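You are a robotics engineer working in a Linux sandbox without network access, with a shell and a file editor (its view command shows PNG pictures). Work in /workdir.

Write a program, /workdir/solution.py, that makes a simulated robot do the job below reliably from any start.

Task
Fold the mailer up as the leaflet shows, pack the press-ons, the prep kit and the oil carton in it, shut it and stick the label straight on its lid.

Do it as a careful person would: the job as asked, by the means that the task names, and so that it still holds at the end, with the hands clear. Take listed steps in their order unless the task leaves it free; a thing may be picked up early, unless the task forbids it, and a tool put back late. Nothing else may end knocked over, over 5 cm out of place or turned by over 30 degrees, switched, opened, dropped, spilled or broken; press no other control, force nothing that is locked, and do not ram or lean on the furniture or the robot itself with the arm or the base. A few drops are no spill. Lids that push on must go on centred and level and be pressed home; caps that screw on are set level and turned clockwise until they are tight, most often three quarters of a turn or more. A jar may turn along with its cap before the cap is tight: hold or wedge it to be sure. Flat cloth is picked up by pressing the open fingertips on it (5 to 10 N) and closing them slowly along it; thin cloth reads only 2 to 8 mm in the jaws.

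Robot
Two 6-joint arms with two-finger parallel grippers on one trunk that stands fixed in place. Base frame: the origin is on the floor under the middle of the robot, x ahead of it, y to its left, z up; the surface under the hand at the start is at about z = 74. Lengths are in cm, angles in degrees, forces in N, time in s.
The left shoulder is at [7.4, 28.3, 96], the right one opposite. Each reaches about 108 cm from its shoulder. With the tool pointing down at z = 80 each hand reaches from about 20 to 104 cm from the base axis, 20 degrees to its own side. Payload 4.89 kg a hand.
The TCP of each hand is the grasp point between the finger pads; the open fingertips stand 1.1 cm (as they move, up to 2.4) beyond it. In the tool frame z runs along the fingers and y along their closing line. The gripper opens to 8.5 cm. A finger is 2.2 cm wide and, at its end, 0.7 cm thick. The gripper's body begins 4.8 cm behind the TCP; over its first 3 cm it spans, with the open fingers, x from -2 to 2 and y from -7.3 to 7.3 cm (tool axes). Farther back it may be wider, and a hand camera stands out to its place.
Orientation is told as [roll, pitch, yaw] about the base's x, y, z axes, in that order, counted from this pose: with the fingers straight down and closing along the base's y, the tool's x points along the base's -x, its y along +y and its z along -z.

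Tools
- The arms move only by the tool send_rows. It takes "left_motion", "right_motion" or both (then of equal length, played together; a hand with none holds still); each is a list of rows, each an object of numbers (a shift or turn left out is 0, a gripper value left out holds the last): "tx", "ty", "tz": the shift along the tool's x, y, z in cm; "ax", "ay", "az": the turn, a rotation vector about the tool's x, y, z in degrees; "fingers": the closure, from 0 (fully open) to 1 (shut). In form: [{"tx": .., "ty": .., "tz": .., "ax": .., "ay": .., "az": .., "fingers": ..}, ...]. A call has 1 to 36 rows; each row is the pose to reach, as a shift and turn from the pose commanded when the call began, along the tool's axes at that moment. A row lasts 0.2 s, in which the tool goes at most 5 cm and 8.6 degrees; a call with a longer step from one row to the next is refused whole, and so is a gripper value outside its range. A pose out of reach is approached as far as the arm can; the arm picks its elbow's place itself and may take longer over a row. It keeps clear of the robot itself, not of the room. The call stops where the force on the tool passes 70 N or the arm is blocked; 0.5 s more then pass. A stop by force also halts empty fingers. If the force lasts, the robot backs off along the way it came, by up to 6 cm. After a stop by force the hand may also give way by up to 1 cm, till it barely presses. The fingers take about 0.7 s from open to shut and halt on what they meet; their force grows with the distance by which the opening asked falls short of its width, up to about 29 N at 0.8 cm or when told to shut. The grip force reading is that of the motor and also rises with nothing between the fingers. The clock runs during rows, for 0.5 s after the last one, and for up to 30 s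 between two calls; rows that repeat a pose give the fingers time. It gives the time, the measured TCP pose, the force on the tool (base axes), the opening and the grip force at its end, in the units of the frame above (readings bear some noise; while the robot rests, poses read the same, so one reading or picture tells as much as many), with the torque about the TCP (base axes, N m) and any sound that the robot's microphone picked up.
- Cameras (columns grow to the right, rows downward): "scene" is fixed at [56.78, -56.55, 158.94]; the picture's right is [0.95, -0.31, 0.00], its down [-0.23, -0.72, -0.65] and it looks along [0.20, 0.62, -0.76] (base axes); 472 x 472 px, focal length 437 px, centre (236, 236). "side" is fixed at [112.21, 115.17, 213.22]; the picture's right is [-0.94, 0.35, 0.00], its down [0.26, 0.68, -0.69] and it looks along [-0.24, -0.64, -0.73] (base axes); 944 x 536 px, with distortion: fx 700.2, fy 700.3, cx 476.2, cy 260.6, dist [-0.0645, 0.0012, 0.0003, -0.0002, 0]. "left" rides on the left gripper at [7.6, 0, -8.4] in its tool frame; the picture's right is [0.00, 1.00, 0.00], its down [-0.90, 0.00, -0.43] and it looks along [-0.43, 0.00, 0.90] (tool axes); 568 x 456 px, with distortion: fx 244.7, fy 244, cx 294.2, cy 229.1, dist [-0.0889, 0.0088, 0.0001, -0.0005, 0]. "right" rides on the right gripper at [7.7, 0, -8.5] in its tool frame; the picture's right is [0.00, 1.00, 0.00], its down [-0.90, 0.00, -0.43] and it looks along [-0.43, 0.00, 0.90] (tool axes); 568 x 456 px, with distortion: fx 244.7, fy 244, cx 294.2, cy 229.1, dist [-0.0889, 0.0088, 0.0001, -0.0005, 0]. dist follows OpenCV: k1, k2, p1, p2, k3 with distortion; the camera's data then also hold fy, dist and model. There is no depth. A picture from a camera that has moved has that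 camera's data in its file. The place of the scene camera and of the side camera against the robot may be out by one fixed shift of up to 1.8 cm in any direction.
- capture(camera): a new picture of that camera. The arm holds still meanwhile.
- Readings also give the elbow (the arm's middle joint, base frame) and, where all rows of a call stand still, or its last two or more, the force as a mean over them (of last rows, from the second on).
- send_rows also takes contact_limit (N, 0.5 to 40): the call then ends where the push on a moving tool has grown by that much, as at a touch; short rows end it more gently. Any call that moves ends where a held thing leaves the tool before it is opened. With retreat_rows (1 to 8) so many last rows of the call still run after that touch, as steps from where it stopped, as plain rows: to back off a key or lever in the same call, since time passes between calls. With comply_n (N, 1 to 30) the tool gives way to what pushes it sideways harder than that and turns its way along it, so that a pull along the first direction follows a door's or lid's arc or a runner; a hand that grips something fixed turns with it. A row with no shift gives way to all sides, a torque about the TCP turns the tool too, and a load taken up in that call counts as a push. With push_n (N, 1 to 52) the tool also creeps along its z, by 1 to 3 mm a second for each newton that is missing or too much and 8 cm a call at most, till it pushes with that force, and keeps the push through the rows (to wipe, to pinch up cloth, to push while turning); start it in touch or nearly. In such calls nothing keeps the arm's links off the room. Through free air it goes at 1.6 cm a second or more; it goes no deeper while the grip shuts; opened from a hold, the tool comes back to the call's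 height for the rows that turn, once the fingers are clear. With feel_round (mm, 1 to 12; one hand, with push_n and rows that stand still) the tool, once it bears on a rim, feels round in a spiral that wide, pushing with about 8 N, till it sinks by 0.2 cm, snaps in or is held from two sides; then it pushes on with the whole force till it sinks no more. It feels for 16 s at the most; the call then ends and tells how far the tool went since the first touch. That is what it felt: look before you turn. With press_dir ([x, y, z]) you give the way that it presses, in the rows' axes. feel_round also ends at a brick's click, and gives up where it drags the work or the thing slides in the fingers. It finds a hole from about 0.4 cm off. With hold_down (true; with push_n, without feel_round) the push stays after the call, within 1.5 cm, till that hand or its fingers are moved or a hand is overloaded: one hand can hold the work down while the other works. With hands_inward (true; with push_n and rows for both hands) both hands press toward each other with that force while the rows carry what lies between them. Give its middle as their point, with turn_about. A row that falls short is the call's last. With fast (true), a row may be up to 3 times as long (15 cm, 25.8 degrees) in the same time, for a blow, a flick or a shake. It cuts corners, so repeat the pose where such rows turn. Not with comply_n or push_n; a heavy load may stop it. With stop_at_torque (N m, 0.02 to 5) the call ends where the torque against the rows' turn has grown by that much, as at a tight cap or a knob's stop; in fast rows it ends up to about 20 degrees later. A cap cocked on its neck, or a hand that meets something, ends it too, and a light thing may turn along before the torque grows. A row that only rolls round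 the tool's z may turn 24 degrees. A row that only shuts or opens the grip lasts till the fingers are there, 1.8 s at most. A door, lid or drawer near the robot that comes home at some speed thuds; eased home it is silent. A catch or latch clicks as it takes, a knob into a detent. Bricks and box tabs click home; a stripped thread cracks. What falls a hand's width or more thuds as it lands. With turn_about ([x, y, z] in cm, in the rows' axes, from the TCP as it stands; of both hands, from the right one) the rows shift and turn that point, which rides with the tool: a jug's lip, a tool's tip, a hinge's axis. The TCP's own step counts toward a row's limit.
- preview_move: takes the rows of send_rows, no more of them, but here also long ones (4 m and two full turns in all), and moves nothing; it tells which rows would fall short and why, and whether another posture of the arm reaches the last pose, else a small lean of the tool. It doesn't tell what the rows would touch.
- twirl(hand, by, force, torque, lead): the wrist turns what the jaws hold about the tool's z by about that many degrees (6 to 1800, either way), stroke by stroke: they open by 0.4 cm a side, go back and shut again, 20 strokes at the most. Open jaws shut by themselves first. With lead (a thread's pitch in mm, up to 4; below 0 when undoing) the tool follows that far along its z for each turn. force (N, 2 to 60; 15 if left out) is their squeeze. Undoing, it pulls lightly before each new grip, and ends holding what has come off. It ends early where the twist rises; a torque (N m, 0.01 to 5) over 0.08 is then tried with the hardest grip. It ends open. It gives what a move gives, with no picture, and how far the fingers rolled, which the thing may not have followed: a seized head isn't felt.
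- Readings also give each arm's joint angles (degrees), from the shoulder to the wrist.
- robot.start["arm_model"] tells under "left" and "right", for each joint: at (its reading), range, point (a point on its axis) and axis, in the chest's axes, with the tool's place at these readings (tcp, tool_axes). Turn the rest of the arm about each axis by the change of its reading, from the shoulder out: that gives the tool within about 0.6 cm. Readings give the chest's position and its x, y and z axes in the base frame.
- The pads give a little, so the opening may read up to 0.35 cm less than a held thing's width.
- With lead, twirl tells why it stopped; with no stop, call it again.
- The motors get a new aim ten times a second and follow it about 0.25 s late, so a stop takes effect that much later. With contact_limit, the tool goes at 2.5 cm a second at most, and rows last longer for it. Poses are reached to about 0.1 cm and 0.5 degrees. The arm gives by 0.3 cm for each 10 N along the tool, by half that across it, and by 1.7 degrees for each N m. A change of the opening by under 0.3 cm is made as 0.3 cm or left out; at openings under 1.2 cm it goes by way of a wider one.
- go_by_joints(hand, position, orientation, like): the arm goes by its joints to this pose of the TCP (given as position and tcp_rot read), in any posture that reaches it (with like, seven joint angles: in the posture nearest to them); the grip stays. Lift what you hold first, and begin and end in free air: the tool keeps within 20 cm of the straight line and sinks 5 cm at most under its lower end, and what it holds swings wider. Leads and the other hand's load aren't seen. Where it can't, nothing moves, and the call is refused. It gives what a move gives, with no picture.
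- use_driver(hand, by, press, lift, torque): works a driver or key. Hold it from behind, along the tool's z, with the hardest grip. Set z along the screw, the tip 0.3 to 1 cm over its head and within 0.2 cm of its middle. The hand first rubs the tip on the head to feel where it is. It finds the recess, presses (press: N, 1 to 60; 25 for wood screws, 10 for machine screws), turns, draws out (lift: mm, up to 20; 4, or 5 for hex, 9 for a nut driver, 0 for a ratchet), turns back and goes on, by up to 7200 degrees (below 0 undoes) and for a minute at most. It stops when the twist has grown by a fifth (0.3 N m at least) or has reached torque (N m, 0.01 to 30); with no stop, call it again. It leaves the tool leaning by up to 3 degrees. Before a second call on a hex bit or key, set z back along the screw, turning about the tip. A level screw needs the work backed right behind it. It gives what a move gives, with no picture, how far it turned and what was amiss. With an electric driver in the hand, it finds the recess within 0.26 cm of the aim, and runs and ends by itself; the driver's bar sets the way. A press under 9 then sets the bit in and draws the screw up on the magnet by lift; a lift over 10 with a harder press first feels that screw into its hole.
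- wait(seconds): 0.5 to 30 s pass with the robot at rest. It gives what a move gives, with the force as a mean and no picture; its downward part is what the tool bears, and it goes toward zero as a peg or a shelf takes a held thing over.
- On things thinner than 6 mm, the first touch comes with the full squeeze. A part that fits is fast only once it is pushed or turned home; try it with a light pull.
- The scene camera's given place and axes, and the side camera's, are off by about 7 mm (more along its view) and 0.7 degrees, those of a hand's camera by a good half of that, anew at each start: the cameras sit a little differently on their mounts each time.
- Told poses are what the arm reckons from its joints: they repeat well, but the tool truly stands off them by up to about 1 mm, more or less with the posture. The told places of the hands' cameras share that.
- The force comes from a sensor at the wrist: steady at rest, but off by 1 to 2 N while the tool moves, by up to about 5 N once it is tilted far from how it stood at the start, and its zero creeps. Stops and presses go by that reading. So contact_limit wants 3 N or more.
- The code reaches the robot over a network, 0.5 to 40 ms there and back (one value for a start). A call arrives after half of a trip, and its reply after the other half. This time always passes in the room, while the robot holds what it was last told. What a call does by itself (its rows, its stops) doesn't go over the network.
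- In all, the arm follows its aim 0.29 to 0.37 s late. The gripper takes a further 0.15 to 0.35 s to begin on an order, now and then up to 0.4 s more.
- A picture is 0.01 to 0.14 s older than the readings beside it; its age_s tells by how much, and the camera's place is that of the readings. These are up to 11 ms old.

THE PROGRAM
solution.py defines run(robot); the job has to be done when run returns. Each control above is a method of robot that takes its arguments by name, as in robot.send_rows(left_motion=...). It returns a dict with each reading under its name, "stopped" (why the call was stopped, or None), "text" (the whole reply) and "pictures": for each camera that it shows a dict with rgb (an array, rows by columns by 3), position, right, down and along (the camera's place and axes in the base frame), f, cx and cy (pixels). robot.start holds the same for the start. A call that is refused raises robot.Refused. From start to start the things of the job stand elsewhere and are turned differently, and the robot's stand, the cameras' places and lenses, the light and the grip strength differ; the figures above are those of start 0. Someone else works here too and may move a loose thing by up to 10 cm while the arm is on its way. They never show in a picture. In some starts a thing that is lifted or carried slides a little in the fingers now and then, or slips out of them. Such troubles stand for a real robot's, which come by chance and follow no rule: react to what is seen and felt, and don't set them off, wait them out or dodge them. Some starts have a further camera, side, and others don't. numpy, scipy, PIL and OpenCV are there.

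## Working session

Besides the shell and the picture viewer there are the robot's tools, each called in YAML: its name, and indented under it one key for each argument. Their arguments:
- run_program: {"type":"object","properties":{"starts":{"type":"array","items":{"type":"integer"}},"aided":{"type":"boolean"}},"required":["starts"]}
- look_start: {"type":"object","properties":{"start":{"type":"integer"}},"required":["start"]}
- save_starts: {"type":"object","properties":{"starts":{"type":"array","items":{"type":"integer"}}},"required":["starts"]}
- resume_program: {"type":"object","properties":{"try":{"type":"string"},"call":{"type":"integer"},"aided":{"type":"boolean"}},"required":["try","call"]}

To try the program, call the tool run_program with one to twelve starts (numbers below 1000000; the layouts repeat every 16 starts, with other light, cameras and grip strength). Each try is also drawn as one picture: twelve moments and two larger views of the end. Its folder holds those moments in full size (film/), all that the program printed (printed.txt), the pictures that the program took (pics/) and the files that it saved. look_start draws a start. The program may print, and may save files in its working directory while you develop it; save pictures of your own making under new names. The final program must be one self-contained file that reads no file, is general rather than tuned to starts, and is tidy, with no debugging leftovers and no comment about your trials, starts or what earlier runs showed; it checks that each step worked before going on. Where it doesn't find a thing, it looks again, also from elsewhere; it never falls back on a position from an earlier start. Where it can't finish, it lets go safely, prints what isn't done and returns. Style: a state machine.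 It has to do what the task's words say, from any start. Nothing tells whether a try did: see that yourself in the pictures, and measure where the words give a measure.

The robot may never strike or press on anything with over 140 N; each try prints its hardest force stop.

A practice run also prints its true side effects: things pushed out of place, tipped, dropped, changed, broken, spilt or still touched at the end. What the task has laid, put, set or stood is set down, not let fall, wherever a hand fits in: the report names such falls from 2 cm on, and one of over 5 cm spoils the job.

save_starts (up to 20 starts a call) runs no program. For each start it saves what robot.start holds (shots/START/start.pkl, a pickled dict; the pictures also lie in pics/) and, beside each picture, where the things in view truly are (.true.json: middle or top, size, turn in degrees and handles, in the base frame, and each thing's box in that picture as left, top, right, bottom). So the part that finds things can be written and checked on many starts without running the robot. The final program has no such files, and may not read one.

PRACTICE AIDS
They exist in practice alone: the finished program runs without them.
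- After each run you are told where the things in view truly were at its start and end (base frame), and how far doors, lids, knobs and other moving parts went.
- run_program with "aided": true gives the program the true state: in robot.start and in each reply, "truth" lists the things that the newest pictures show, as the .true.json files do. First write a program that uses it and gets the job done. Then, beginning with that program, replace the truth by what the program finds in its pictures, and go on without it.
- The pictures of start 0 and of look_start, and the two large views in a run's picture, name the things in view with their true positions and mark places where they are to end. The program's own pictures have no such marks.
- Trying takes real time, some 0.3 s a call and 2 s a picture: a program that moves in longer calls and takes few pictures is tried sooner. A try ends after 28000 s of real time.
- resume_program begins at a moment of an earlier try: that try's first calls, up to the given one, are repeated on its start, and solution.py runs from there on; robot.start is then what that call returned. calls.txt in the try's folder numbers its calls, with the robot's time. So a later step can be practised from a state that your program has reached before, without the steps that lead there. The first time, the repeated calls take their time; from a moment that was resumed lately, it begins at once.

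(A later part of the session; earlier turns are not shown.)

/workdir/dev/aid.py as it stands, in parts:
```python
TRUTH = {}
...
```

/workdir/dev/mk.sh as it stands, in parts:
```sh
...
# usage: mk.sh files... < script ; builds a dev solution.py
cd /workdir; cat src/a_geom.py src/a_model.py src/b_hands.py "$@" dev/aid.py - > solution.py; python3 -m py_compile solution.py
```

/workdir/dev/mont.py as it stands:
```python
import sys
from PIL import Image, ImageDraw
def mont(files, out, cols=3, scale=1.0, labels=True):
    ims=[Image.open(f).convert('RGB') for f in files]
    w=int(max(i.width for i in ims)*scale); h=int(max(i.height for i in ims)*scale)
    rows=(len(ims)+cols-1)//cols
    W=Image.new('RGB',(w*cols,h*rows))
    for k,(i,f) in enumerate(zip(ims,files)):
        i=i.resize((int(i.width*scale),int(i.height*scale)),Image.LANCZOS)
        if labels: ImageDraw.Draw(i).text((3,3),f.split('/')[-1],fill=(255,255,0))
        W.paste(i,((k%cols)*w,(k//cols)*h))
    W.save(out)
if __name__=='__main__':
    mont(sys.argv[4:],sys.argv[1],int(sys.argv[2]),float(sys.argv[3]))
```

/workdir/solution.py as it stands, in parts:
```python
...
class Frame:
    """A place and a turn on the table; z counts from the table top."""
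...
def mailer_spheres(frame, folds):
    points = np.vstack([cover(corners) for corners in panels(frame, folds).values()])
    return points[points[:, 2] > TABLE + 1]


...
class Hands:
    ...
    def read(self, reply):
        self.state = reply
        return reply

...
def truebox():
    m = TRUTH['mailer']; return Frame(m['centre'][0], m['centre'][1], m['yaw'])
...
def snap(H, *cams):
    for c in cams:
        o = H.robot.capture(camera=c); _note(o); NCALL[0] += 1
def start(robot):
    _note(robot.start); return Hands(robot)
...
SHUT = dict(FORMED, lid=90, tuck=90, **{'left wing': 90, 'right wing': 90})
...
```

```bash
cd /workdir && cat src/c_fold.py src/d_pack.py src/e_shut.py; sed -n '/^def run/,$p' solution.py
```

```text
# ---------------------------------------------------------------- folding

def wall_up(end, angle):
    """The way up along the front (end -1) or back (end 1) wall that is folded by this angle."""
    return vec(0, end * cos(angle), sin(angle))


def wall_out(end, angle):
    return vec(0, end * sin(angle), -cos(angle))


def wall_point(end, angle, x, up):
    return vec(x, end * FLOOR_Y, BOARD / 2) + up * wall_up(end, angle)


def against(point, out, R):
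    """Shut fingers whose tips touch a panel's face at `point` of its middle plane; `out` is the face's normal."""
    pose = Pose(point, R)
    return pose.moved(out * (BOARD / 2 + pose.reach(out)))


def pin(H, hand, pose, force):
    """Comes down on the card with the fingertips and keeps pressing it on the table."""
    rest = pose.moved(Z * (TABLE + BOARD + pose.reach(Z) - pose.tip[2]))
    H.travel(hand, rest.moved(1.0 * Z), 14)
    H.touch(hand, rest.moved(-0.8 * Z))
    H.hold_down(hand, force)


def unpin(H, hand):
    H.glide(hand, H.aim[hand].moved(3.0 * Z), step=1.5)


def raise_front_wall(H, box, holder, hold, lifter, R, x):
    pin(H, holder, box.pose(hold), 38)
    say(H, 'pin', box, 'lr', 'fw')
    edge = FLOOR_Y + WALL + 1.1
    H.travel(lifter, box.pose(Pose([x, -edge - 1.0, 0.8], R)), 14)
    H.touch(lifter, box.pose(Pose([x, -edge - 1.0, -0.3], R)), 3.0, 0.1)
    level = box.local(H.pose(lifter).tip)[2]
    print('level', level)
    H.move(lifter, [box.pose(Pose([x, -edge - 1.0, level + 0.06], R)), box.pose(Pose([x, -edge + 0.05, level + 0.06], R))], step=0.25)
    before = 0
    say(H, 'edge', box, 'lr', 'fw')
    for angle in (0, 10, 20, 30, 40, 50, 60):
        shift = box.R @ (WALL * (wall_up(-1, angle) - wall_up(-1, before)))
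        H.push(lifter, -box.R @ wall_up(-1, before), 16, H.aim[lifter].moved(shift), step=0.2, stay=0 if angle else 3)
        before = angle
        say(H, angle, box, 'lr', 'fw')
    # the wall's edge now slides up the fingers while they push it over
    way = [against(wall_point(-1, 90, x, 4.6), wall_out(-1, 90), R)]
    way += [against(wall_point(-1, a, x, 4.2), wall_out(-1, a), R).moved(-1.0 * sin(a - 90) * wall_up(-1, a)) for a in range(100, 131, 10)]
    way = [box.pose(p) for p in way]
    H.move(lifter, way, step=0.6, stay=25)
    say(H, 'over', box, lifter[0], 'fw lfe rfe')
    H.glide(lifter, way[1], box.pose(Pose([x, -11, 5.5], R)), step=1.5)
    unpin(H, holder)


def wall_pinch(x, angle, lean, camera=None):
    """Fingers astride the front wall, leaning along it by `lean`."""
    up = wall_up(-1, angle)
    side = -np.sign(lean) if camera is None else camera
    return Pose(wall_point(-1, angle, x, 3.7), axes(-cos(lean) * up - sin(lean) * X, side * X), 3.0)


def take_wall(H, hand, box, pinch):
    pose = box.pose(pinch)
    H.travel(hand, pose.back(5.5), 14)
    H.move(hand, pose, step=1.5)
    return H.grip(hand, 0)


def leave_wall(H, hand):
    H.grip(hand, 2.5)
    H.glide(hand, H.aim[hand].back(6), step=2.0)


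def slide(H, hand, box, goal, pinch):
    held = pinch.opened(0)
    turn = wrap(goal.yaw - box.yaw)
    n = 1 + int(abs(turn) / 10)
    way = [Frame(*(box.origin + u * (goal.origin - box.origin))[:2], box.yaw + u * turn).pose(held.moved(0.5 * Z)) for u in np.arange(n + 1) / n]
    H.move(hand, way + [goal.pose(held)], step=2.5, turn=6)


def rolled(pinch, side, angle, span=23.0):
    """The pinch that lifts this side of the blank by rolling it about its other end."""
    return pinch.opened(0).turned(-side * angle * Y, vec(-side * span, 0, 0))


def raise_back_wall(H, box, pinch):
    R = axes(leaning(55, 180), -Y)

    def at(angle):
        finger = Pose(wall_point(1, angle, -7.7, 19.6) + 1.25 * wall_out(1, angle), R)
        return box.pose(finger.back(-2.1))

    H.move("right", box.pose(rolled(pinch, -1, 11)), step=1.0)
    say(H, 'rolled', box, 'r')
    under = box.pose(Pose([-5.6, 25.4, 1.4], R))
    H.travel("left", under.moved(-5 * box.R[:, 0]), 14)
    H.move("left", under, step=1.5)
    H.move("right", box.pose(rolled(pinch, -1, 1)), step=1.0)
    say(H, 'under', box, 'l')
    leave_wall(H, "right")
    say(H, 'left it', box, 'l')
    pin(H, "right", box.pose(Pose([-2, 0, 0], axes(leaning(35, 0), -Y))), 25)
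    say(H, 'pinned', box, 'lr')
    H.move("left", [at(a) for a in np.linspace(14, 78, 10)], step=1.2, stay=10)
    say(H, 'stage1', box, 'l')
    H.move("left", [at(a) for a in np.linspace(70, 35, 5)], step=2.0)
    say(H, 'back', box, 'l')
    unpin(H, "right")
    H.glide("right", H.aim["right"].back(10))
    pin(H, "right", box.pose(Pose([18.0, -1.0, 0], axes(leaning(45, 0), Z), 5.0)), 30)
    say(H, 'pinned', box, 'lr')
    H.move("left", [at(a) for a in np.linspace(40, 126, 14)], step=1.5, stay=25)
    say(H, 'stage2', box, 'l')
    H.move("left", [at(a) for a in np.linspace(120, 60, 7)], step=2.0)
    H.glide("left", H.aim["left"].back(12))
    overfold(H, box, 1, 62, 162)
    unpin(H, "right")
    H.glide("right", H.aim["right"].back(8))


def overfold(H, box, end, start, last):
    def at(angle):
        up, out = wall_up(end, angle), wall_out(end, angle)
        R = axes(X - np.interp(angle, [70, 150], [0.55, 0.1]) * up - np.interp(angle, [70, 150], [0.32, 0.8]) * out, out)
        return box.pose(against(wall_point(end, angle, -6.0, 4.6), out, R))

    first = at(start)
    H.travel("left", first.moved(-11 * box.R[:, 0]), 14)
    H.move("left", first, step=2.0)
    say(H, 'behind', box, 'l')
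    for a0, a1 in ((start, last),):
        H.move("left", [at(a) for a in np.linspace(a0, a1, 2 + (a1 - a0) // 10)], step=0.6, turn=6, stay=25 if a1 == last else 0)
        say(H, f'over{a1}', box, 'l')
    H.move("left", [at(a) for a in np.linspace(last, 76, 9)], step=1.5)
    H.glide("left", H.aim["left"].moved(-11 * box.R[:, 0]))
    say(H, 'rest', box, 'l')


def fold_ear(H, hand, box, side, end, wall, x=EAR_X, up=2.0):
    R = axes(leaning(55, 90 - 90 * side), -Y)
    hinge = wall_point(end, wall, side * x, up)

    def at(angle):
        along = side * cos(angle) * X - sin(angle) * wall_out(end, wall)
        out = side * sin(angle) * X + cos(angle) * wall_out(end, wall)
        return box.pose(against(hinge + 3.8 * along, out, R))

    start = at(0).moved(2.2 * end * box.R[:, 1])
    H.travel(hand, start.back(6), 12)
    H.move(hand, start, step=2.0)
    for a0, a1 in ((0, 158),):
        H.move(hand, [at(a) for a in np.linspace(a0, a1, 16)], step=0.8, stay=25 if a1 > 120 else 0)
        say(H, f'ear{a1}', box, hand[0])
    H.move(hand, [at(a) for a in np.linspace(140, 65, 6)], step=1.5)
    H.glide(hand, H.aim[hand].back(8))
    say(H, f'ear done', box, hand[0])


def lock_side(H, hand, box, side, pinch, span):
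    holder, out, y = OTHER[hand], side * X, -0.5

    def tool(lean):
        return axes(leaning(lean, 90 - 90 * side), -Y)

    def rising(angle):
        along, under = cos(angle) * out + sin(angle) * Z, sin(angle) * out - cos(angle) * Z
        return against(vec(side * FLOOR_X, y, BOARD / 2) + 11.8 * along, under, tool(50))

    def rolling(angle, lean, width):
        along, face = cos(angle) * Z - sin(angle) * out, sin(angle) * Z + cos(angle) * out
        finger = against(vec(side * np.interp(angle, [0, 60], [9.33, 8.8]), y, 6.75) + np.interp(angle, [0, 90], [5.0, 4.2]) * along, face, tool(lean))
        return Pose(finger.tip + (width / 2) * (cos(lean) * out - sin(lean) * Z), finger.R, width)

    def astride(inner, outer, z, lean=0):
        return Pose([side * (inner + outer) / 2, y + lean / 14, z], axes(leaning(lean, -90), -Y), outer - inner)

    lift = np.degrees(4.0 / (23 + span))
    H.move(holder, box.pose(rolled(pinch, side, lift, span)), step=1.0)
    under = box.pose(Pose([side * 21.0, y, 1.0], tool(50)))
    H.travel(hand, under.moved(4 * box.R @ out), 12)
    say(H, 'lifted', box, hand[0])
    H.move(hand, under, step=1.5)
    H.move(holder, box.pose(pinch.opened(0)), step=1.0)
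    say(H, 'under', box, hand[0])
    H.move(hand, [box.pose(rising(a)) for a in (15, 30, 45, 60, 70, 80, 90)], step=1.2)
    say(H, 'rise', box, hand[0])
    way = [rolling(15, 42, 0), rolling(30, 34, 1.5), rolling(45, 25, 3), rolling(60, 16, 4.5), rolling(75, 8, 5.5), rolling(90, 0, 5.5),
           astride(5.0, 10.3, 5.6), astride(5.4, 9.8, 4.6), astride(5.7, 9.6, 3.4, 15), astride(5.8, 9.6, 2.1, 32)]
    H.move(hand, [box.pose(p) for p in way], step=0.6, turn=4, stay=2)
    say(H, 'roll', box, hand[0])
    for p in (astride(6.8, 9.6, 1.8, 32), astride(7.7, 9.6, 1.8, 32), astride(9.1, 9.1, 2.0, 32)):
        H.move(hand, box.pose(p), step=0.1, stay=4)
        say(H, 'close', box, hand[0], 'riw rwt row liw lwt low'); print(H.state[hand + '_grasp_force'])
    H.push(hand, -Z, 42, stay=10)
    say(H, 'pinch', box, hand[0])
    H.push(hand, -Z, 34, H.aim[hand].opened(1.7), stay=10)
    say(H, 'press', box, hand[0])
    H.move(hand, box.pose(astride(7.5, 10.5, 2.4, 32)), step=0.3, stay=3)
    H.glide(hand, H.aim[hand].back(7))
    say(H, 'done', box, hand[0])


# ---------------------------------------------------------------- packing

GOODS = {"press-ons": (10.0, 5.2, 1.7), "prep kit": (8.5, 3.6, 1.6), "oil carton": (11.5, 2.0, 1.8)}
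# in the mailer's frame: the middle of the underside, the heading of the camera's end, the roll about the long axis
STOWED = {"press-ons": (vec(-3.0, 0, BOARD), -90, 10), "prep kit": (vec(3.7, 0, BOARD), -90, -8),
          "oil carton": (vec(0.5, -2.0, 2.0), 180, 0)}


def grasp(name, lean):
    """Open fingers astride a thing, in its own frame, the wrist leaning along it."""
    return Pose([0, 0, 0.35 + 1.1 * sin(abs(lean))], axes(leaning(lean, 0), X), GOODS[name][1] + 2.2)


def pick(H, hand, name, place, lean):
    options = [Frame(*place.origin[:2], place.yaw + flip).pose(grasp(name, lean)) for flip in (0, 180)]
    pose = max(options, key=lambda p: reach_margin(hand, p))
    H.travel(hand, pose.moved(4 * Z), 12)
    H.move(hand, pose, step=1.5)
    width = H.grip(hand, GOODS[name][1] - 1.0)
    H.load[hand] = vec(*([x, 0, -0.5, GOODS[name][1] / 2 + 0.3] for x in np.linspace(-4.5, 4.5, 5)))
    H.move(hand, H.aim[hand].moved(4 * Z), step=1.5, carrying=True)
    return width


def stow(H, hand, box, name, lean):
    at, towards, roll = STOWED[name]
    turn = rot(towards * Z)
    held = grasp(name, lean).opened(H.aim[hand].width)
    held = Pose(at + turn @ held.tip, turn @ held.R, held.width).turned(roll * Y, at)
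    pose = box.pose(held.moved(GOODS[name][1] / 2 * sin(abs(roll)) * Z))
    H.travel(hand, pose.moved(9 * Z), 10)
    H.move(hand, pose.moved(0.8 * Z), step=1.0)
    say(H, 'low', box, hand[0], 'none')
    H.touch(hand, pose.moved(-0.5 * Z), 3.5, 0.15)
    say(H, 'down', box, hand[0], 'none')
    H.grip(hand, GOODS[name][1] + 0.7)
    say(H, 'open', box, hand[0], 'none')
    H.load[hand] = None
    H.glide(hand, H.aim[hand].moved(9 * Z), step=2.0)


# ---------------------------------------------------------------- shutting

def lid_point(lid, x, along):
    return wall_point(1, 90, x, WALL) + along * wall_up(1, 90 + lid)


def tuck_point(lid, tuck, x, along):
    return lid_point(lid, x, LID) + along * wall_up(1, 90 + lid + tuck)


def tuck_pinch(hand, x, tuck=0.0):
    """Fingers astride the tuck of the upright lid, leaning towards the hand's own side."""
    up = wall_up(1, 90 + tuck)
    return Pose(tuck_point(0, tuck, x, 3.0), axes(-cos(35) * up + SIDE[hand] * sin(35) * X, SIDE[hand] * X), 3.0)


def hold_box(H, hand, box):
    side = -SIDE[hand]
    R = axes(leaning(66, 90 - 90 * side), -Y)
    rest = box.pose(Pose([side * 8.9, -1.0, 7.5], R))
    H.travel(hand, rest.moved(1.2 * Z + 3 * side * box.R[:, 0]))
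    H.move(hand, rest.moved(1.0 * Z))
    H.touch(hand, rest.moved(-0.8 * Z), 5)
    H.hold_down(hand, 20)


def bend_tuck(H, hand, box, x):
    H.move(hand, [box.pose(tuck_pinch(hand, x, a).opened(0)) for a in np.linspace(0, 82, 15)], step=1.5, turn=6, stay=10)
    say(H, 'bent', box, 'lr', 'lid tf')
    H.move(hand, [box.pose(tuck_pinch(hand, x, a).opened(0)) for a in np.linspace(76, 46, 6)], step=1.5, turn=6)
    leave_wall(H, hand)
    say(H, 'left', box, hand[0], 'lid tf')


def tuck_in(H, hand, box, x):
    def at(lid, tuck, off=0.0):
        upper = lid_point(lid, x, LID - 3.3) + BOARD / 2 * wall_out(1, 90 + lid)
        lower = tuck_point(lid, tuck, x, 3.3) + (BOARD / 2 + off) * wall_out(1, 90 + lid + tuck)
        lean = max(lid + tuck / 2 - 90, -30)
        width = np.linalg.norm(upper - lower)
        return box.pose(Pose(lower + width / 2 * vec(0, cos(lean), sin(lean)), axes(leaning(lean, -90), -SIDE[hand] * X), width))

    def pressing(lid):
        lean, width = np.interp(lid, [68, 90], [33, 10]), np.interp(lid, [68, 76], [4.4, 6.5])
        upper = lid_point(lid, x, LID - np.interp(lid, [68, 90], [3.3, 2.0])) + BOARD / 2 * wall_out(1, 90 + lid)
        return box.pose(Pose(upper - width / 2 * vec(0, cos(lean), sin(lean)), axes(leaning(lean, -90), -SIDE[hand] * X), width))

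    H.travel(hand, at(0, 46, 2.5), 28)
    last = (0, 46)
    for goal in ((0, 70), (12, 82), (26, 92), (36, 108), (46, 119), (56, 119), (62, 116), (68, 110)):
        H.move(hand, [at(*p) for p in np.linspace(last, goal, 5)[1:]], step=0.6, turn=5)
        last = goal
        say(H, goal, box, hand[0], 'lid tf llw rlw')
    for a in ((70, 73, 76), (80, 84, 87)):
        H.move(hand, [pressing(v) for v in a], step=0.4, turn=4)
        say(H, a, box, hand[0], 'lid tf llw rlw')
    H.push(hand, -Z, 10, stay=25)
    say(H, 'pressed', box, hand[0], 'lid tf llw rlw')
    H.glide(hand, H.aim[hand].moved(5 * Z), step=0.7)
    say(H, 'free', box, hand[0], 'lid tf llw rlw')
def run(robot):
    H = start(robot); box = truebox(); H.obstacles['mailer'] = mailer_spheres(box, SHUT)
    H.aim['right'] = H.aim['right'].opened(0)
    R = axes(leaning(55, -90), X); x = 2.5
    def lb(t):
        l = TRUTH['label']; say(H, t, box, 'lr', 'lid'); print('    ', np.round(box.local(l['centre']), 2), l['yaw'], l['tilt'], l['foot_top_z'])
    RL = axes(leaning(40, 180), Z)
    H.travel('left', box.pose(Pose([-14, 3, 18], RL, 0)), 16)
    H.travel('right', box.pose(Pose([x, -0.95, 12.5], R, 0)), 15); snap(H, 'scene'); lb('above')
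    for a in (40, 30, 18, 8):
        H.move('right', box.pose(Pose([x, 4.35 - 6.9 * cos(a), 6.72 + 6.9 * sin(a)], R, 0)), step=0.3); lb(a)
    snap(H, 'left')
    def dab(y): return box.pose(Pose([x + 0.84, y, 6.75 + 0.71], RL, 0))
    H.move('left', [dab(2.8).moved(2 * Z), dab(2.8).moved(0.6 * Z)]); H.touch('left', dab(2.8).moved(-0.6 * Z)); H.hold_down('left', 8); lb('held')
    p = H.aim['right']; up = R[:, 1] * np.sign(R[2, 1])
    H.move('right', [Pose(p.tip + w / 2 * box.R @ up, p.R, w) for w in (0.7, 1.4, 2.0)], stay=4); lb('open')
    for d in (1, 1, 1, 2):
        H.move('right', H.aim['right'].moved(-d * box.R[:, 1]), step=0.25); lb('back')
    H.glide('right', H.aim['right'].back(6))
    unpin(H, 'left'); snap(H, 'left')
    for y in (1.0, -1.0, -3.0):
        H.move('left', [dab(y).moved(2 * Z), dab(y).moved(0.8 * Z)]); H.touch('left', dab(y).moved(-0.8 * Z)); H.push('left', -Z, 8, stay=3); unpin(H, 'left'); lb(y)
    H.glide('left', H.aim['left'].back(10)); H.wait(3); lb('end')
    H.travel('left', box.pose(Pose([0, 5, 18], axes(-Z, -Y), OPEN))); snap(H, 'left')
```

```bash
cd /workdir && python3 - <<'E'
s=open('solution.py').read()
s=s.replace("H = start(robot); box = truebox(); H.obstacles['mailer'] = mailer_spheres(box, SHUT)\n    H.aim['right']","H = start(robot); snap(H, 'scene'); box = Frame(59.8,-5.3,-92); H.obstacles['mailer'] = mailer_spheres(box, SHUT)\n    H.aim['right']")
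open('solution.py','w').write(s)
E
tail -22 solution.py | head -4; python3 -m py_compile solution.py
```

```text
    H.aim['right'] = H.aim['right'].opened(0)
    R = axes(leaning(55, -90), X); x = 2.5
    def lb(t):
        l = TRUTH['label']; say(H, t, box, 'lr', 'lid'); print('    ', np.round(box.local(l['centre']), 2), l['yaw'], l['tilt'], l['foot_top_z'])
```

resume_program:
  try: "034_start6"
  call: 206
  aided: true

```text
start 6: the program crashed; ended at 531 s after 4 calls; force stops 0; side effects: order label is still touched; picture: runs/037_start6/film.png
truly, at the start (base frame, cm): mailer middle [60.0, -4.8, 74.1], turned -90.0 degrees; press-ons middle [89.5, 20.9, 74.8], turned -73.0 degrees; mailer inside top [60.4, -4.8, 74.3], turned -90.0 degrees; prep kit middle [70.0, 26.8, 74.8], turned -135.0 degrees; oil carton middle [57.3, 30.6, 74.9], turned 19.0 degrees; label middle [70.9, -39.2, 81.5], turned -85.0 degrees; mailer right back ear middle [69.1, -16.4, 74.1], turned to 0.0 degrees (shut 90.0, open 0.0); label feeder middle [73.7, -39.0, 77.7], turned -85.0 degrees; mailer right inner wall middle [60.0, -24.5, 74.1], turned to 0.0 degrees (shut 90.0, open 0.0); mailer right wall top middle [60.0, -21.0, 74.1], turned to 0.0 degrees (shut 90.0, open 0.0); mailer right outer wall middle [60.0, -17.4, 74.1], turned to -0.0 degrees (shut 90.0, open 0.0); mailer right lid wing middle [78.2, -15.4, 74.1], turned to 0.0 degrees (shut 90.0, open 0.0); mailer left inner wall middle [60.0, 14.9, 74.1], turned to 0.0 degrees (shut 90.0, open 0.0); mailer back wall middle [69.2, -4.8, 74.1], turned to -0.0 degrees (shut 90.0, open 0.0); mailer right front ear middle [51.0, -16.4, 74.1], turned to -0.0 degrees (shut 90.0, open 0.0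); mailer left wall top middle [60.0, 11.4, 74.1], turned to 0.0 degrees (shut 90.0, open 0.0)
truly, at the end (base frame, cm): mailer middle [59.8, -5.3, 74.1], turned -92.0 degrees; label middle [60.6, -7.9, 84.8], turned -92.0 degrees; mailer lid middle [59.9, -5.3, 80.4], turned to 91.2 degrees (shut 90.0, open 0.0); mailer right wall top middle [59.5, -14.3, 80.6], turned to 93.3 degrees (shut 90.0, open 0.0); mailer front wall middle [53.9, -5.0, 77.4], turned to 89.2 degrees (shut 90.0, open 0.0); mailer tuck flap middle [54.2, -5.0, 77.3], turned to 88.4 degrees (shut 90.0, open 0.0); mailer right lid wing middle [59.6, -13.4, 78.0], turned to 91.2 degrees (shut 90.0, open 0.0); mailer right front ear middle [56.2, -14.1, 77.3], turned to 89.6 degrees (shut 90.0, open 0.0); mailer right inner wall middle [59.5, -13.9, 77.4], turned to 86.0 degrees (shut 90.0, open 0.0); mailer right outer wall middle [59.5, -14.6, 77.4], turned to 89.6 degrees (shut 90.0, open 0.0); mailer back wall middle [65.7, -5.5, 77.4], turned to 91.1 degrees (shut 90.0, open 0.0); mailer left wall top middle [60.2, 3.8, 80.6], turned to 90.7 degrees (shut 90.0, open 0.0); mailer left lid wing middle [60.2, 2.9, 78.0], turned to 89.8 degrees (shut 90.0, open 0.0); mailer left outer wall middle [60.2, 4.1, 77.4], turned to 89.6 degrees (shut 90.0, open 0.0); label feeder middle [73.7, -39.0, 77.7], turned -85.0 degrees
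truly, parts that move: mailer right back ear turns from 90 (shut) to 0 (open) degrees: 0 at the start, 0 to 0 on the way, 0 at the end; mailer right inner wall turns from 90 (shut) to 0 (open) degrees: 0 at the start, 0 to 86 on the way, 86 at the end; mailer right wall top turns from 90 (shut) to 0 (open) degrees: 0 at the start, 0 to 93.3 on the way, 93.3 at the end; mailer right outer wall turns from 90 (shut) to 0 (open) degrees: -0 at the start, -0 to 89.6 on the way, 89.6 at the end; mailer right lid wing turns from 90 (shut) to 0 (open) degrees: 0 at the start, 0 to 91.2 on the way, 91.2 at the end; mailer left inner wall turns from 90 (shut) to 0 (open) degrees: 0 at the start, 0 to 0 on the way, 0 at the end; mailer back wall turns from 90 (shut) to 0 (open) degrees: -0 at the start, -0 to 91.1 on the way, 91.1 at the end; mailer right front ear turns from 90 (shut) to 0 (open) degrees: -0 at the start, -0 to 89.6 on the way, 89.6 at the end
Traceback (most recent call last):
  File "solution.py", line 792, in run
    H.travel('right', box.pose(Pose([x, -0.95, 12.5], R, 0)), 15); snap(H, 'scene'); lb('above')
                                                                                     ~~^^^^^^^^^
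  File "solution.py", line 789, in lb
    l = TRUTH['label']; say(H, t, box, 'lr', 'lid'); print('    ', np.round(box.local(l['centre']), 2), l['yaw'], l['tilt'], l['foot_top_z'])
                        ~~~^^^^^^^^^^^^^^^^^^^^^^^^
  File "solution.py", line 753, in say
    m = TRUTH['mailer']
        ~~~~~^^^^^^^^^^
KeyError: 'mailer'
```

```bash
cd /workdir && python3 - <<'E'
for f in ('solution.py','dev/aid.py'):
    s=open(f).read()
    s=s.replace("    m = TRUTH['mailer']\n    a = [","    m = TRUTH.get('mailer', dict(centre=None, yaw=0, tilt=0))\n    a = [")
    open(f,'w').write(s)
E
python3 -m py_compile solution.py
```

```text
(no output)
```

resume_program:
  try: "034_start6"
  call: 206
  aided: true

```text
start 6: the program ran to its end; ended at 580 s after 36 calls; force stops 0; side effects: none; picture: runs/038_start6/film.png
truly, at the start (base frame, cm): mailer middle [60.0, -4.8, 74.1], turned -90.0 degrees; press-ons middle [89.5, 20.9, 74.8], turned -73.0 degrees; mailer inside top [60.4, -4.8, 74.3], turned -90.0 degrees; prep kit middle [70.0, 26.8, 74.8], turned -135.0 degrees; oil carton middle [57.3, 30.6, 74.9], turned 19.0 degrees; label middle [70.9, -39.2, 81.5], turned -85.0 degrees; mailer right back ear middle [69.1, -16.4, 74.1], turned to 0.0 degrees (shut 90.0, open 0.0); label feeder middle [73.7, -39.0, 77.7], turned -85.0 degrees; mailer right inner wall middle [60.0, -24.5, 74.1], turned to 0.0 degrees (shut 90.0, open 0.0); mailer right wall top middle [60.0, -21.0, 74.1], turned to 0.0 degrees (shut 90.0, open 0.0); mailer right outer wall middle [60.0, -17.4, 74.1], turned to -0.0 degrees (shut 90.0, open 0.0); mailer right lid wing middle [78.2, -15.4, 74.1], turned to 0.0 degrees (shut 90.0, open 0.0); mailer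 left inner wall middle [60.0, 14.9, 74.1], turned to 0.0 degrees (shut 90.0, open 0.0); mailer back wall middle [69.2, -4.8, 74.1], turned to -0.0 degrees (shut 90.0, open 0.0); mailer right front ear middle [51.0, -16.4, 74.1], turned to -0.0 degrees (shut 90.0, open 0.0); mailer left wall top middle [60.0, 11.4, 74.1], turned to 0.0 degrees (shut 90.0, open 0.0)
truly, at the end (base frame, cm): mailer middle [59.8, -5.2, 74.1], turned -92.0 degrees; label middle [59.6, -7.9, 80.6], turned -92.0 degrees; mailer front wall middle [53.8, -5.0, 77.4], turned to 89.4 degrees (shut 90.0, open 0.0); mailer tuck flap middle [54.1, -5.0, 77.3], turned to 88.1 degrees (shut 90.0, open 0.0); mailer lid middle [59.8, -5.2, 80.4], turned to 91.5 degrees (shut 90.0, open 0.0); mailer back wall middle [65.6, -5.5, 77.4], turned to 90.8 degrees (shut 90.0, open 0.0); mailer right front ear middle [56.1, -14.1, 77.3], turned to 89.5 degrees (shut 90.0, open 0.0); mailer right wall top middle [59.4, -14.3, 80.6], turned to 93.3 degrees (shut 90.0, open 0.0); mailer left wall top middle [60.1, 3.8, 80.6], turned to 90.6 degrees (shut 90.0, open 0.0); mailer right lid wing middle [59.6, -13.4, 78.0], turned to 91.2 degrees (shut 90.0, open 0.0); mailer left lid wing middle [60.2, 3.0, 78.0], turned to 89.8 degrees (shut 90.0, open 0.0); mailer right inner wall middle [59.5, -13.9, 77.4], turned to 86.1 degrees (shut 90.0, open 0.0); mailer right outer wall middle [59.4, -14.6, 77.4], turned to 89.6 degrees (shut 90.0, open 0.0); mailer left front ear middle [56.8, 3.9, 77.3], turned to 89.5 degrees (shut 90.0, open 0.0); mailer left inner wall middle [60.1, 3.4, 77.4], turned to 88.8 degrees (shut 90.0, open 0.0); mailer left outer wall middle [60.1, 4.1, 77.4], turned to 89.6 degrees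 (shut 90.0, open 0.0)
truly, parts that move: mailer right back ear turns from 90 (shut) to 0 (open) degrees: 0 at the start, 0 to 0 on the way, 0 at the end; mailer right inner wall turns from 90 (shut) to 0 (open) degrees: 0 at the start, 0 to 86.1 on the way, 86.1 at the end; mailer right wall top turns from 90 (shut) to 0 (open) degrees: 0 at the start, 0 to 93.3 on the way, 93.3 at the end; mailer right outer wall turns from 90 (shut) to 0 (open) degrees: -0 at the start, -0 to 89.6 on the way, 89.6 at the end; mailer right lid wing turns from 90 (shut) to 0 (open) degrees: 0 at the start, 0 to 91.2 on the way, 91.2 at the end; mailer left inner wall turns from 90 (shut) to 0 (open) degrees: 0 at the start, 0 to 88.8 on the way, 88.8 at the end; mailer back wall turns from 90 (shut) to 0 (open) degrees: -0 at the start, -0 to 91.1 on the way, 90.8 at the end; mailer right front ear turns from 90 (shut) to 0 (open) degrees: -0 at the start, -0 to 89.5 on the way, 89.5 at the end
-14.04,3.05,17.88] F[-1.3,-0.9,-1.4] w0.00 R[2.48,-0.96,12.53] F[-2.1,-3.3,0.2] w0.05 | None 0 t0 | lid=91
     [ 2.57  0.99 10.8 ] -92.0 40 [82.0, 87.5]
[40] c5 t=533 L[-14.03,3.06,17.88] F[-1.5,-0.7,-1.4] w0.00 R[2.5,-0.94,11.13] F[-2.0,-3.7,-0.3] w0.05 | None 0 t0 | lid=91
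     [2.57 0.99 9.4 ] -92.0 40 [80.7, 86.1]
[30] c6 t=534 L[-14.03,3.06,17.88] F[-1.4,-1.0,-1.5] w0.00 R[2.51,-1.59,10.17] F[-1.8,-3.3,0.0] w0.05 | None 0 t0 | lid=91
     [2.58 0.69 8.9 ] -92.0 30 [80.7, 85.1]
[18] c7 t=536 L[-14.03,3.06,17.88] F[-1.5,-0.6,-1.2] w0.00 R[2.46,-2.19,8.84] F[-2.1,-3.5,-0.4] w0.05 | None 0 t0 | lid=91
     [2.59 0.29 8.3 ] -92.0 19 [80.7, 83.8]
[8] c8 t=538 L[-14.02,3.06,17.88] F[-1.3,-0.5,-1.4] w0.00 R[2.48,-2.46,7.71] F[-2.0,-2.6,0.2] w0.05 | None 0 t0 | lid=91
     [2.59 0.19 7.7 ] -92.0 3 [80.7, 82.7]
[held] c12 t=543 L[3.34,2.77,7.41] F[-2.2,-2.4,8.3] w0.00 R[2.48,-2.46,7.7] F[-2.0,-1.5,0.6] w0.05 | None 0 t0 | lid=92
     [2.59 0.19 7.6 ] -92.0 7 [80.6, 82.6]
[open] c13 t=546 L[3.34,2.78,7.41] F[-2.4,-2.1,8.2] w0.00 R[2.48,-1.94,8.46] F[-1.0,-3.7,-0.6] w2.00 | None 0 t0 | lid=92
     [2.6  0.09 7.6 ] -92.0 15 [80.6, 82.7]
[back] c14 t=547 L[3.34,2.78,7.41] F[-2.3,-1.5,8.2] w0.00 R[2.48,-2.94,8.52] F[-1.8,-2.8,-0.5] w2.00 | None 0 t0 | lid=92
     [ 2.6  -0.01  7.4 ] -92.0 11 [80.6, 82.2]
[back] c15 t=548 L[3.34,2.78,7.41] F[-1.9,-2.1,8.2] w0.00 R[2.46,-3.91,8.48] F[-1.9,-3.0,-0.7] w2.00 | None 0 t0 | lid=92
     [ 2.61 -0.11  6.8 ] -92.0 4 [80.6, 80.9]
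[back] c16 t=550 L[3.34,2.78,7.41] F[-2.1,-1.8,8.1] w0.00 R[2.46,-4.9,8.5] F[-1.6,-2.9,-0.4] w2.00 | None 0 t0 | lid=92
     [ 2.61 -0.11  6.8 ] -92.0 4 [80.6, 80.9]
[back] c17 t=552 L[3.34,2.78,7.41] F[-2.3,-2.1,8.3] w0.00 R[2.46,-6.92,8.51] F[-2.3,-2.8,-0.3] w2.00 | None 0 t0 | lid=92
     [ 2.61 -0.11  6.8 ] -92.0 4 [80.6, 80.9]
[1.0] c24 t=560 L[3.4,0.97,9.9] F[-1.2,-0.8,-1.4] w0.00 R[2.5,-11.83,11.92] F[-2.7,-3.1,-0.5] w2.00 | None 0 t0 | lid=92
     [ 2.61 -0.11  6.6 ] -92.0 2 [80.4, 80.8]
[-1.0] c28 t=566 L[3.34,-0.98,9.78] F[-1.6,-0.8,-1.2] w0.00 R[2.5,-11.83,11.92] F[-2.1,-3.1,-0.3] w2.00 | None 0 t0 | lid=92
     [ 2.61 -0.11  6.6 ] -92.0 2 [80.4, 80.8]
[-3.0] c32 t=571 L[3.29,-2.97,9.77] F[-1.4,-0.7,-0.9] w0.00 R[2.5,-11.83,11.92] F[-2.2,-2.8,-0.2] w2.00 | None 0 t0 | lid=92
     [ 2.61 -0.11  6.6 ] -92.0 2 [80.4, 80.8]
[end] c34 t=576 L[-3.09,-2.92,17.45] F[-1.2,-0.9,-1.0] w0.00 R[2.49,-11.83,11.92] F[-1.9,-3.0,0.0] w2.00 | None 0 t0 | lid=92
     [ 2.61 -0.11  6.6 ] -92.0 2 [80.4, 80.8]
```

```bash
cd /workdir && ls runs/038_start6/pics runs/038_start6/film; cp solution.py dev/label_script.py; python3 dev/mont.py v/m.png 3 1.0 runs/038_start6/pics/*left*.png
```

```text
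runs/038_start6/film:
00_522s.png
01_522s.png
02_523s.png
03_523s.png
04_523s.png
05_531s.png
06_531s.png
07_560s.png
08_560s.png
09_560s.png
10_580s.png
11_580s.png

runs/038_start6/pics:
262_right.json
262_right.png
263_scene.json
263_scene.png
266_scene.json
266_scene.png
271_left.json
271_left.png
282_left.json
282_left.png
299_left.json
299_left.png
```

View /workdir/runs/038_start6/film.png

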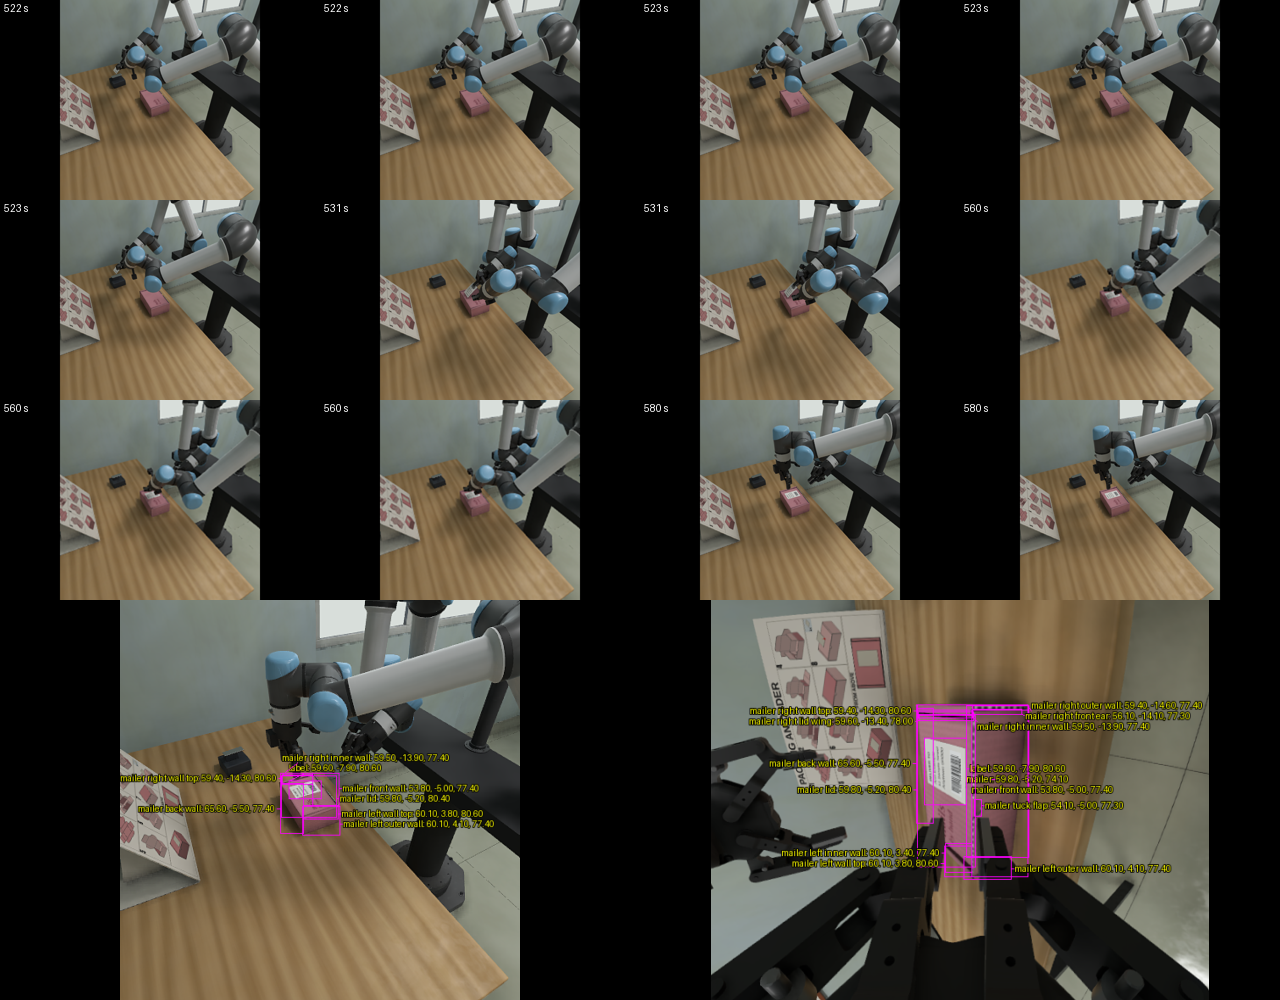

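```bash
cd /workdir && python3 dev/mont.py v/m.png 2 1.2 runs/038_start6/pics/271_left.png runs/038_start6/pics/282_left.png runs/038_start6/pics/299_left.png runs/038_start6/pics/266_scene.png; ls runs/002_start0/pics
```

```text
000_left.json
000_left.png
000_right.json
000_right.png
000_scene.json
000_scene.png
000_side.json
000_side.png
003_left.json
003_left.png
005_left.json
005_left.png
007_left.json
007_left.png
010_left.json
010_left.png
012_left.json
012_left.png
014_left.json
014_left.png
018_right.json
018_right.png
020_right.json
020_right.png
023_right.json
023_right.png
```

View /workdir/v/m.png

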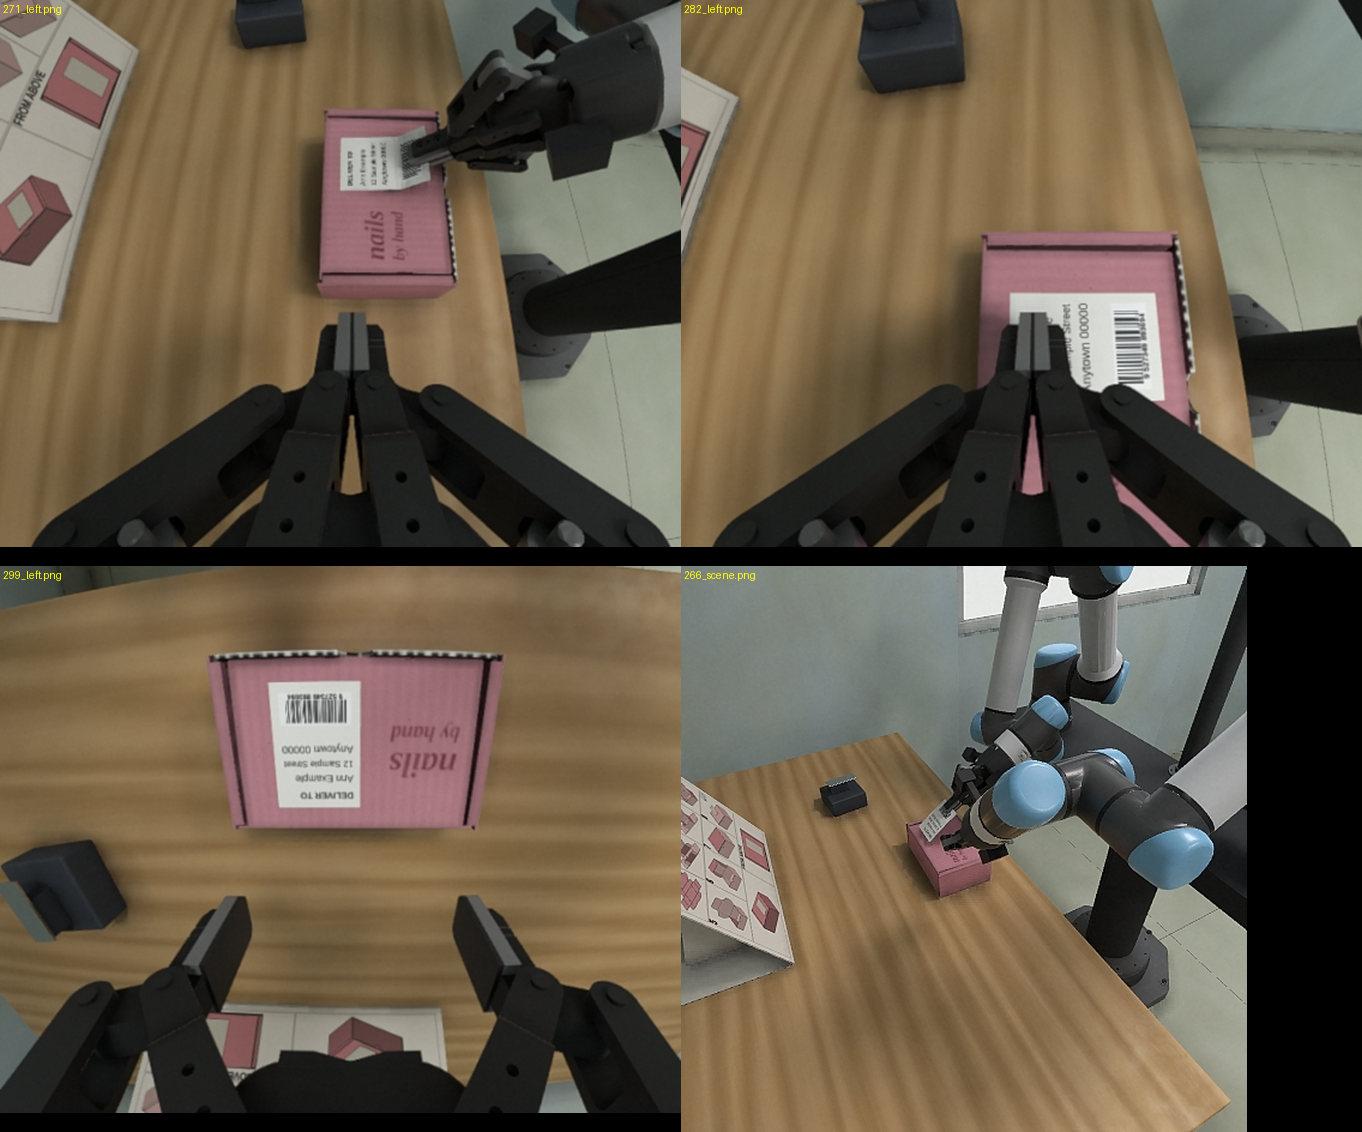

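```bash
cd /workdir && cat dev/vis0.py dev/base0.py dev/mont.py; python3 dev/mont.py v/m.png 3 0.9 runs/002_start0/pics/0{03,05,07,10,12,14}_left.png runs/002_start0/pics/0{18,20,23}_right.png
```

```text
import numpy as np, cv2, pickle
def project(pic, P):
    P = np.asarray(P, float); d = P - pic['position']
    z = d @ pic['along']; x = d @ pic['right'] / z; y = d @ pic['down'] / z
    k = pic.get('dist', np.zeros(5)); r2 = x * x + y * y; g = 1 + k[0] * r2 + k[1] * r2 * r2
    xd = x * g + 2 * k[2] * x * y + k[3] * (r2 + 2 * x * x); yd = y * g + k[2] * (r2 + 2 * y * y) + 2 * k[3] * x * y
    uv = np.stack([pic['f'] * xd + pic['cx'], pic.get('fy', pic['f']) * yd + pic['cy']], -1)
    uv[(z <= 0.1) | (r2 > 3.5)] = -1e4
    return uv
def rect(pic, P):
    uv = project(pic, P).astype(np.float32)
    return cv2.remap(pic['rgb'], uv[..., 0], uv[..., 1], cv2.INTER_CUBIC)
import numpy as np, cv2, pickle
from scipy.spatial.transform import Rotation as Rot
R0 = np.diag([-1., 1., -1.])
def rpy2R(r): return Rot.from_euler('xyz', r, degrees=True).as_matrix() @ R0
def R2rpy(R): return Rot.from_matrix(R @ R0).as_euler('xyz', degrees=True)
def ray(pic, uv):
    uv = np.asarray(uv, float).reshape(-1, 2)
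    K = np.array([[pic['f'], 0, pic['cx']], [0, pic.get('fy', pic['f']), pic['cy']], [0, 0, 1.]])
    n = cv2.undistortPoints(uv.reshape(-1, 1, 2), K, np.array(pic.get('dist', [0.] * 5), float)).reshape(-1, 2)
    return n[:, :1] * pic['right'] + n[:, 1:] * pic['down'] + pic['along']
def onplane(pic, uv, z):
    d = ray(pic, uv); p = np.array(pic['position'])
    return p + d * ((z - p[2]) / d[:, 2:])
import sys
from PIL import Image, ImageDraw
def mont(files, out, cols=3, scale=1.0, labels=True):
    ims=[Image.open(f).convert('RGB') for f in files]
    w=int(max(i.width for i in ims)*scale); h=int(max(i.height for i in ims)*scale)
    rows=(len(ims)+cols-1)//cols
    W=Image.new('RGB',(w*cols,h*rows))
    for k,(i,f) in enumerate(zip(ims,files)):
        i=i.resize((int(i.width*scale),int(i.height*scale)),Image.LANCZOS)
        if labels: ImageDraw.Draw(i).text((3,3),f.split('/')[-1],fill=(255,255,0))
        W.paste(i,((k%cols)*w,(k//cols)*h))
    W.save(out)
if __name__=='__main__':
    mont(sys.argv[4:],sys.argv[1],int(sys.argv[2]),float(sys.argv[3]))
```

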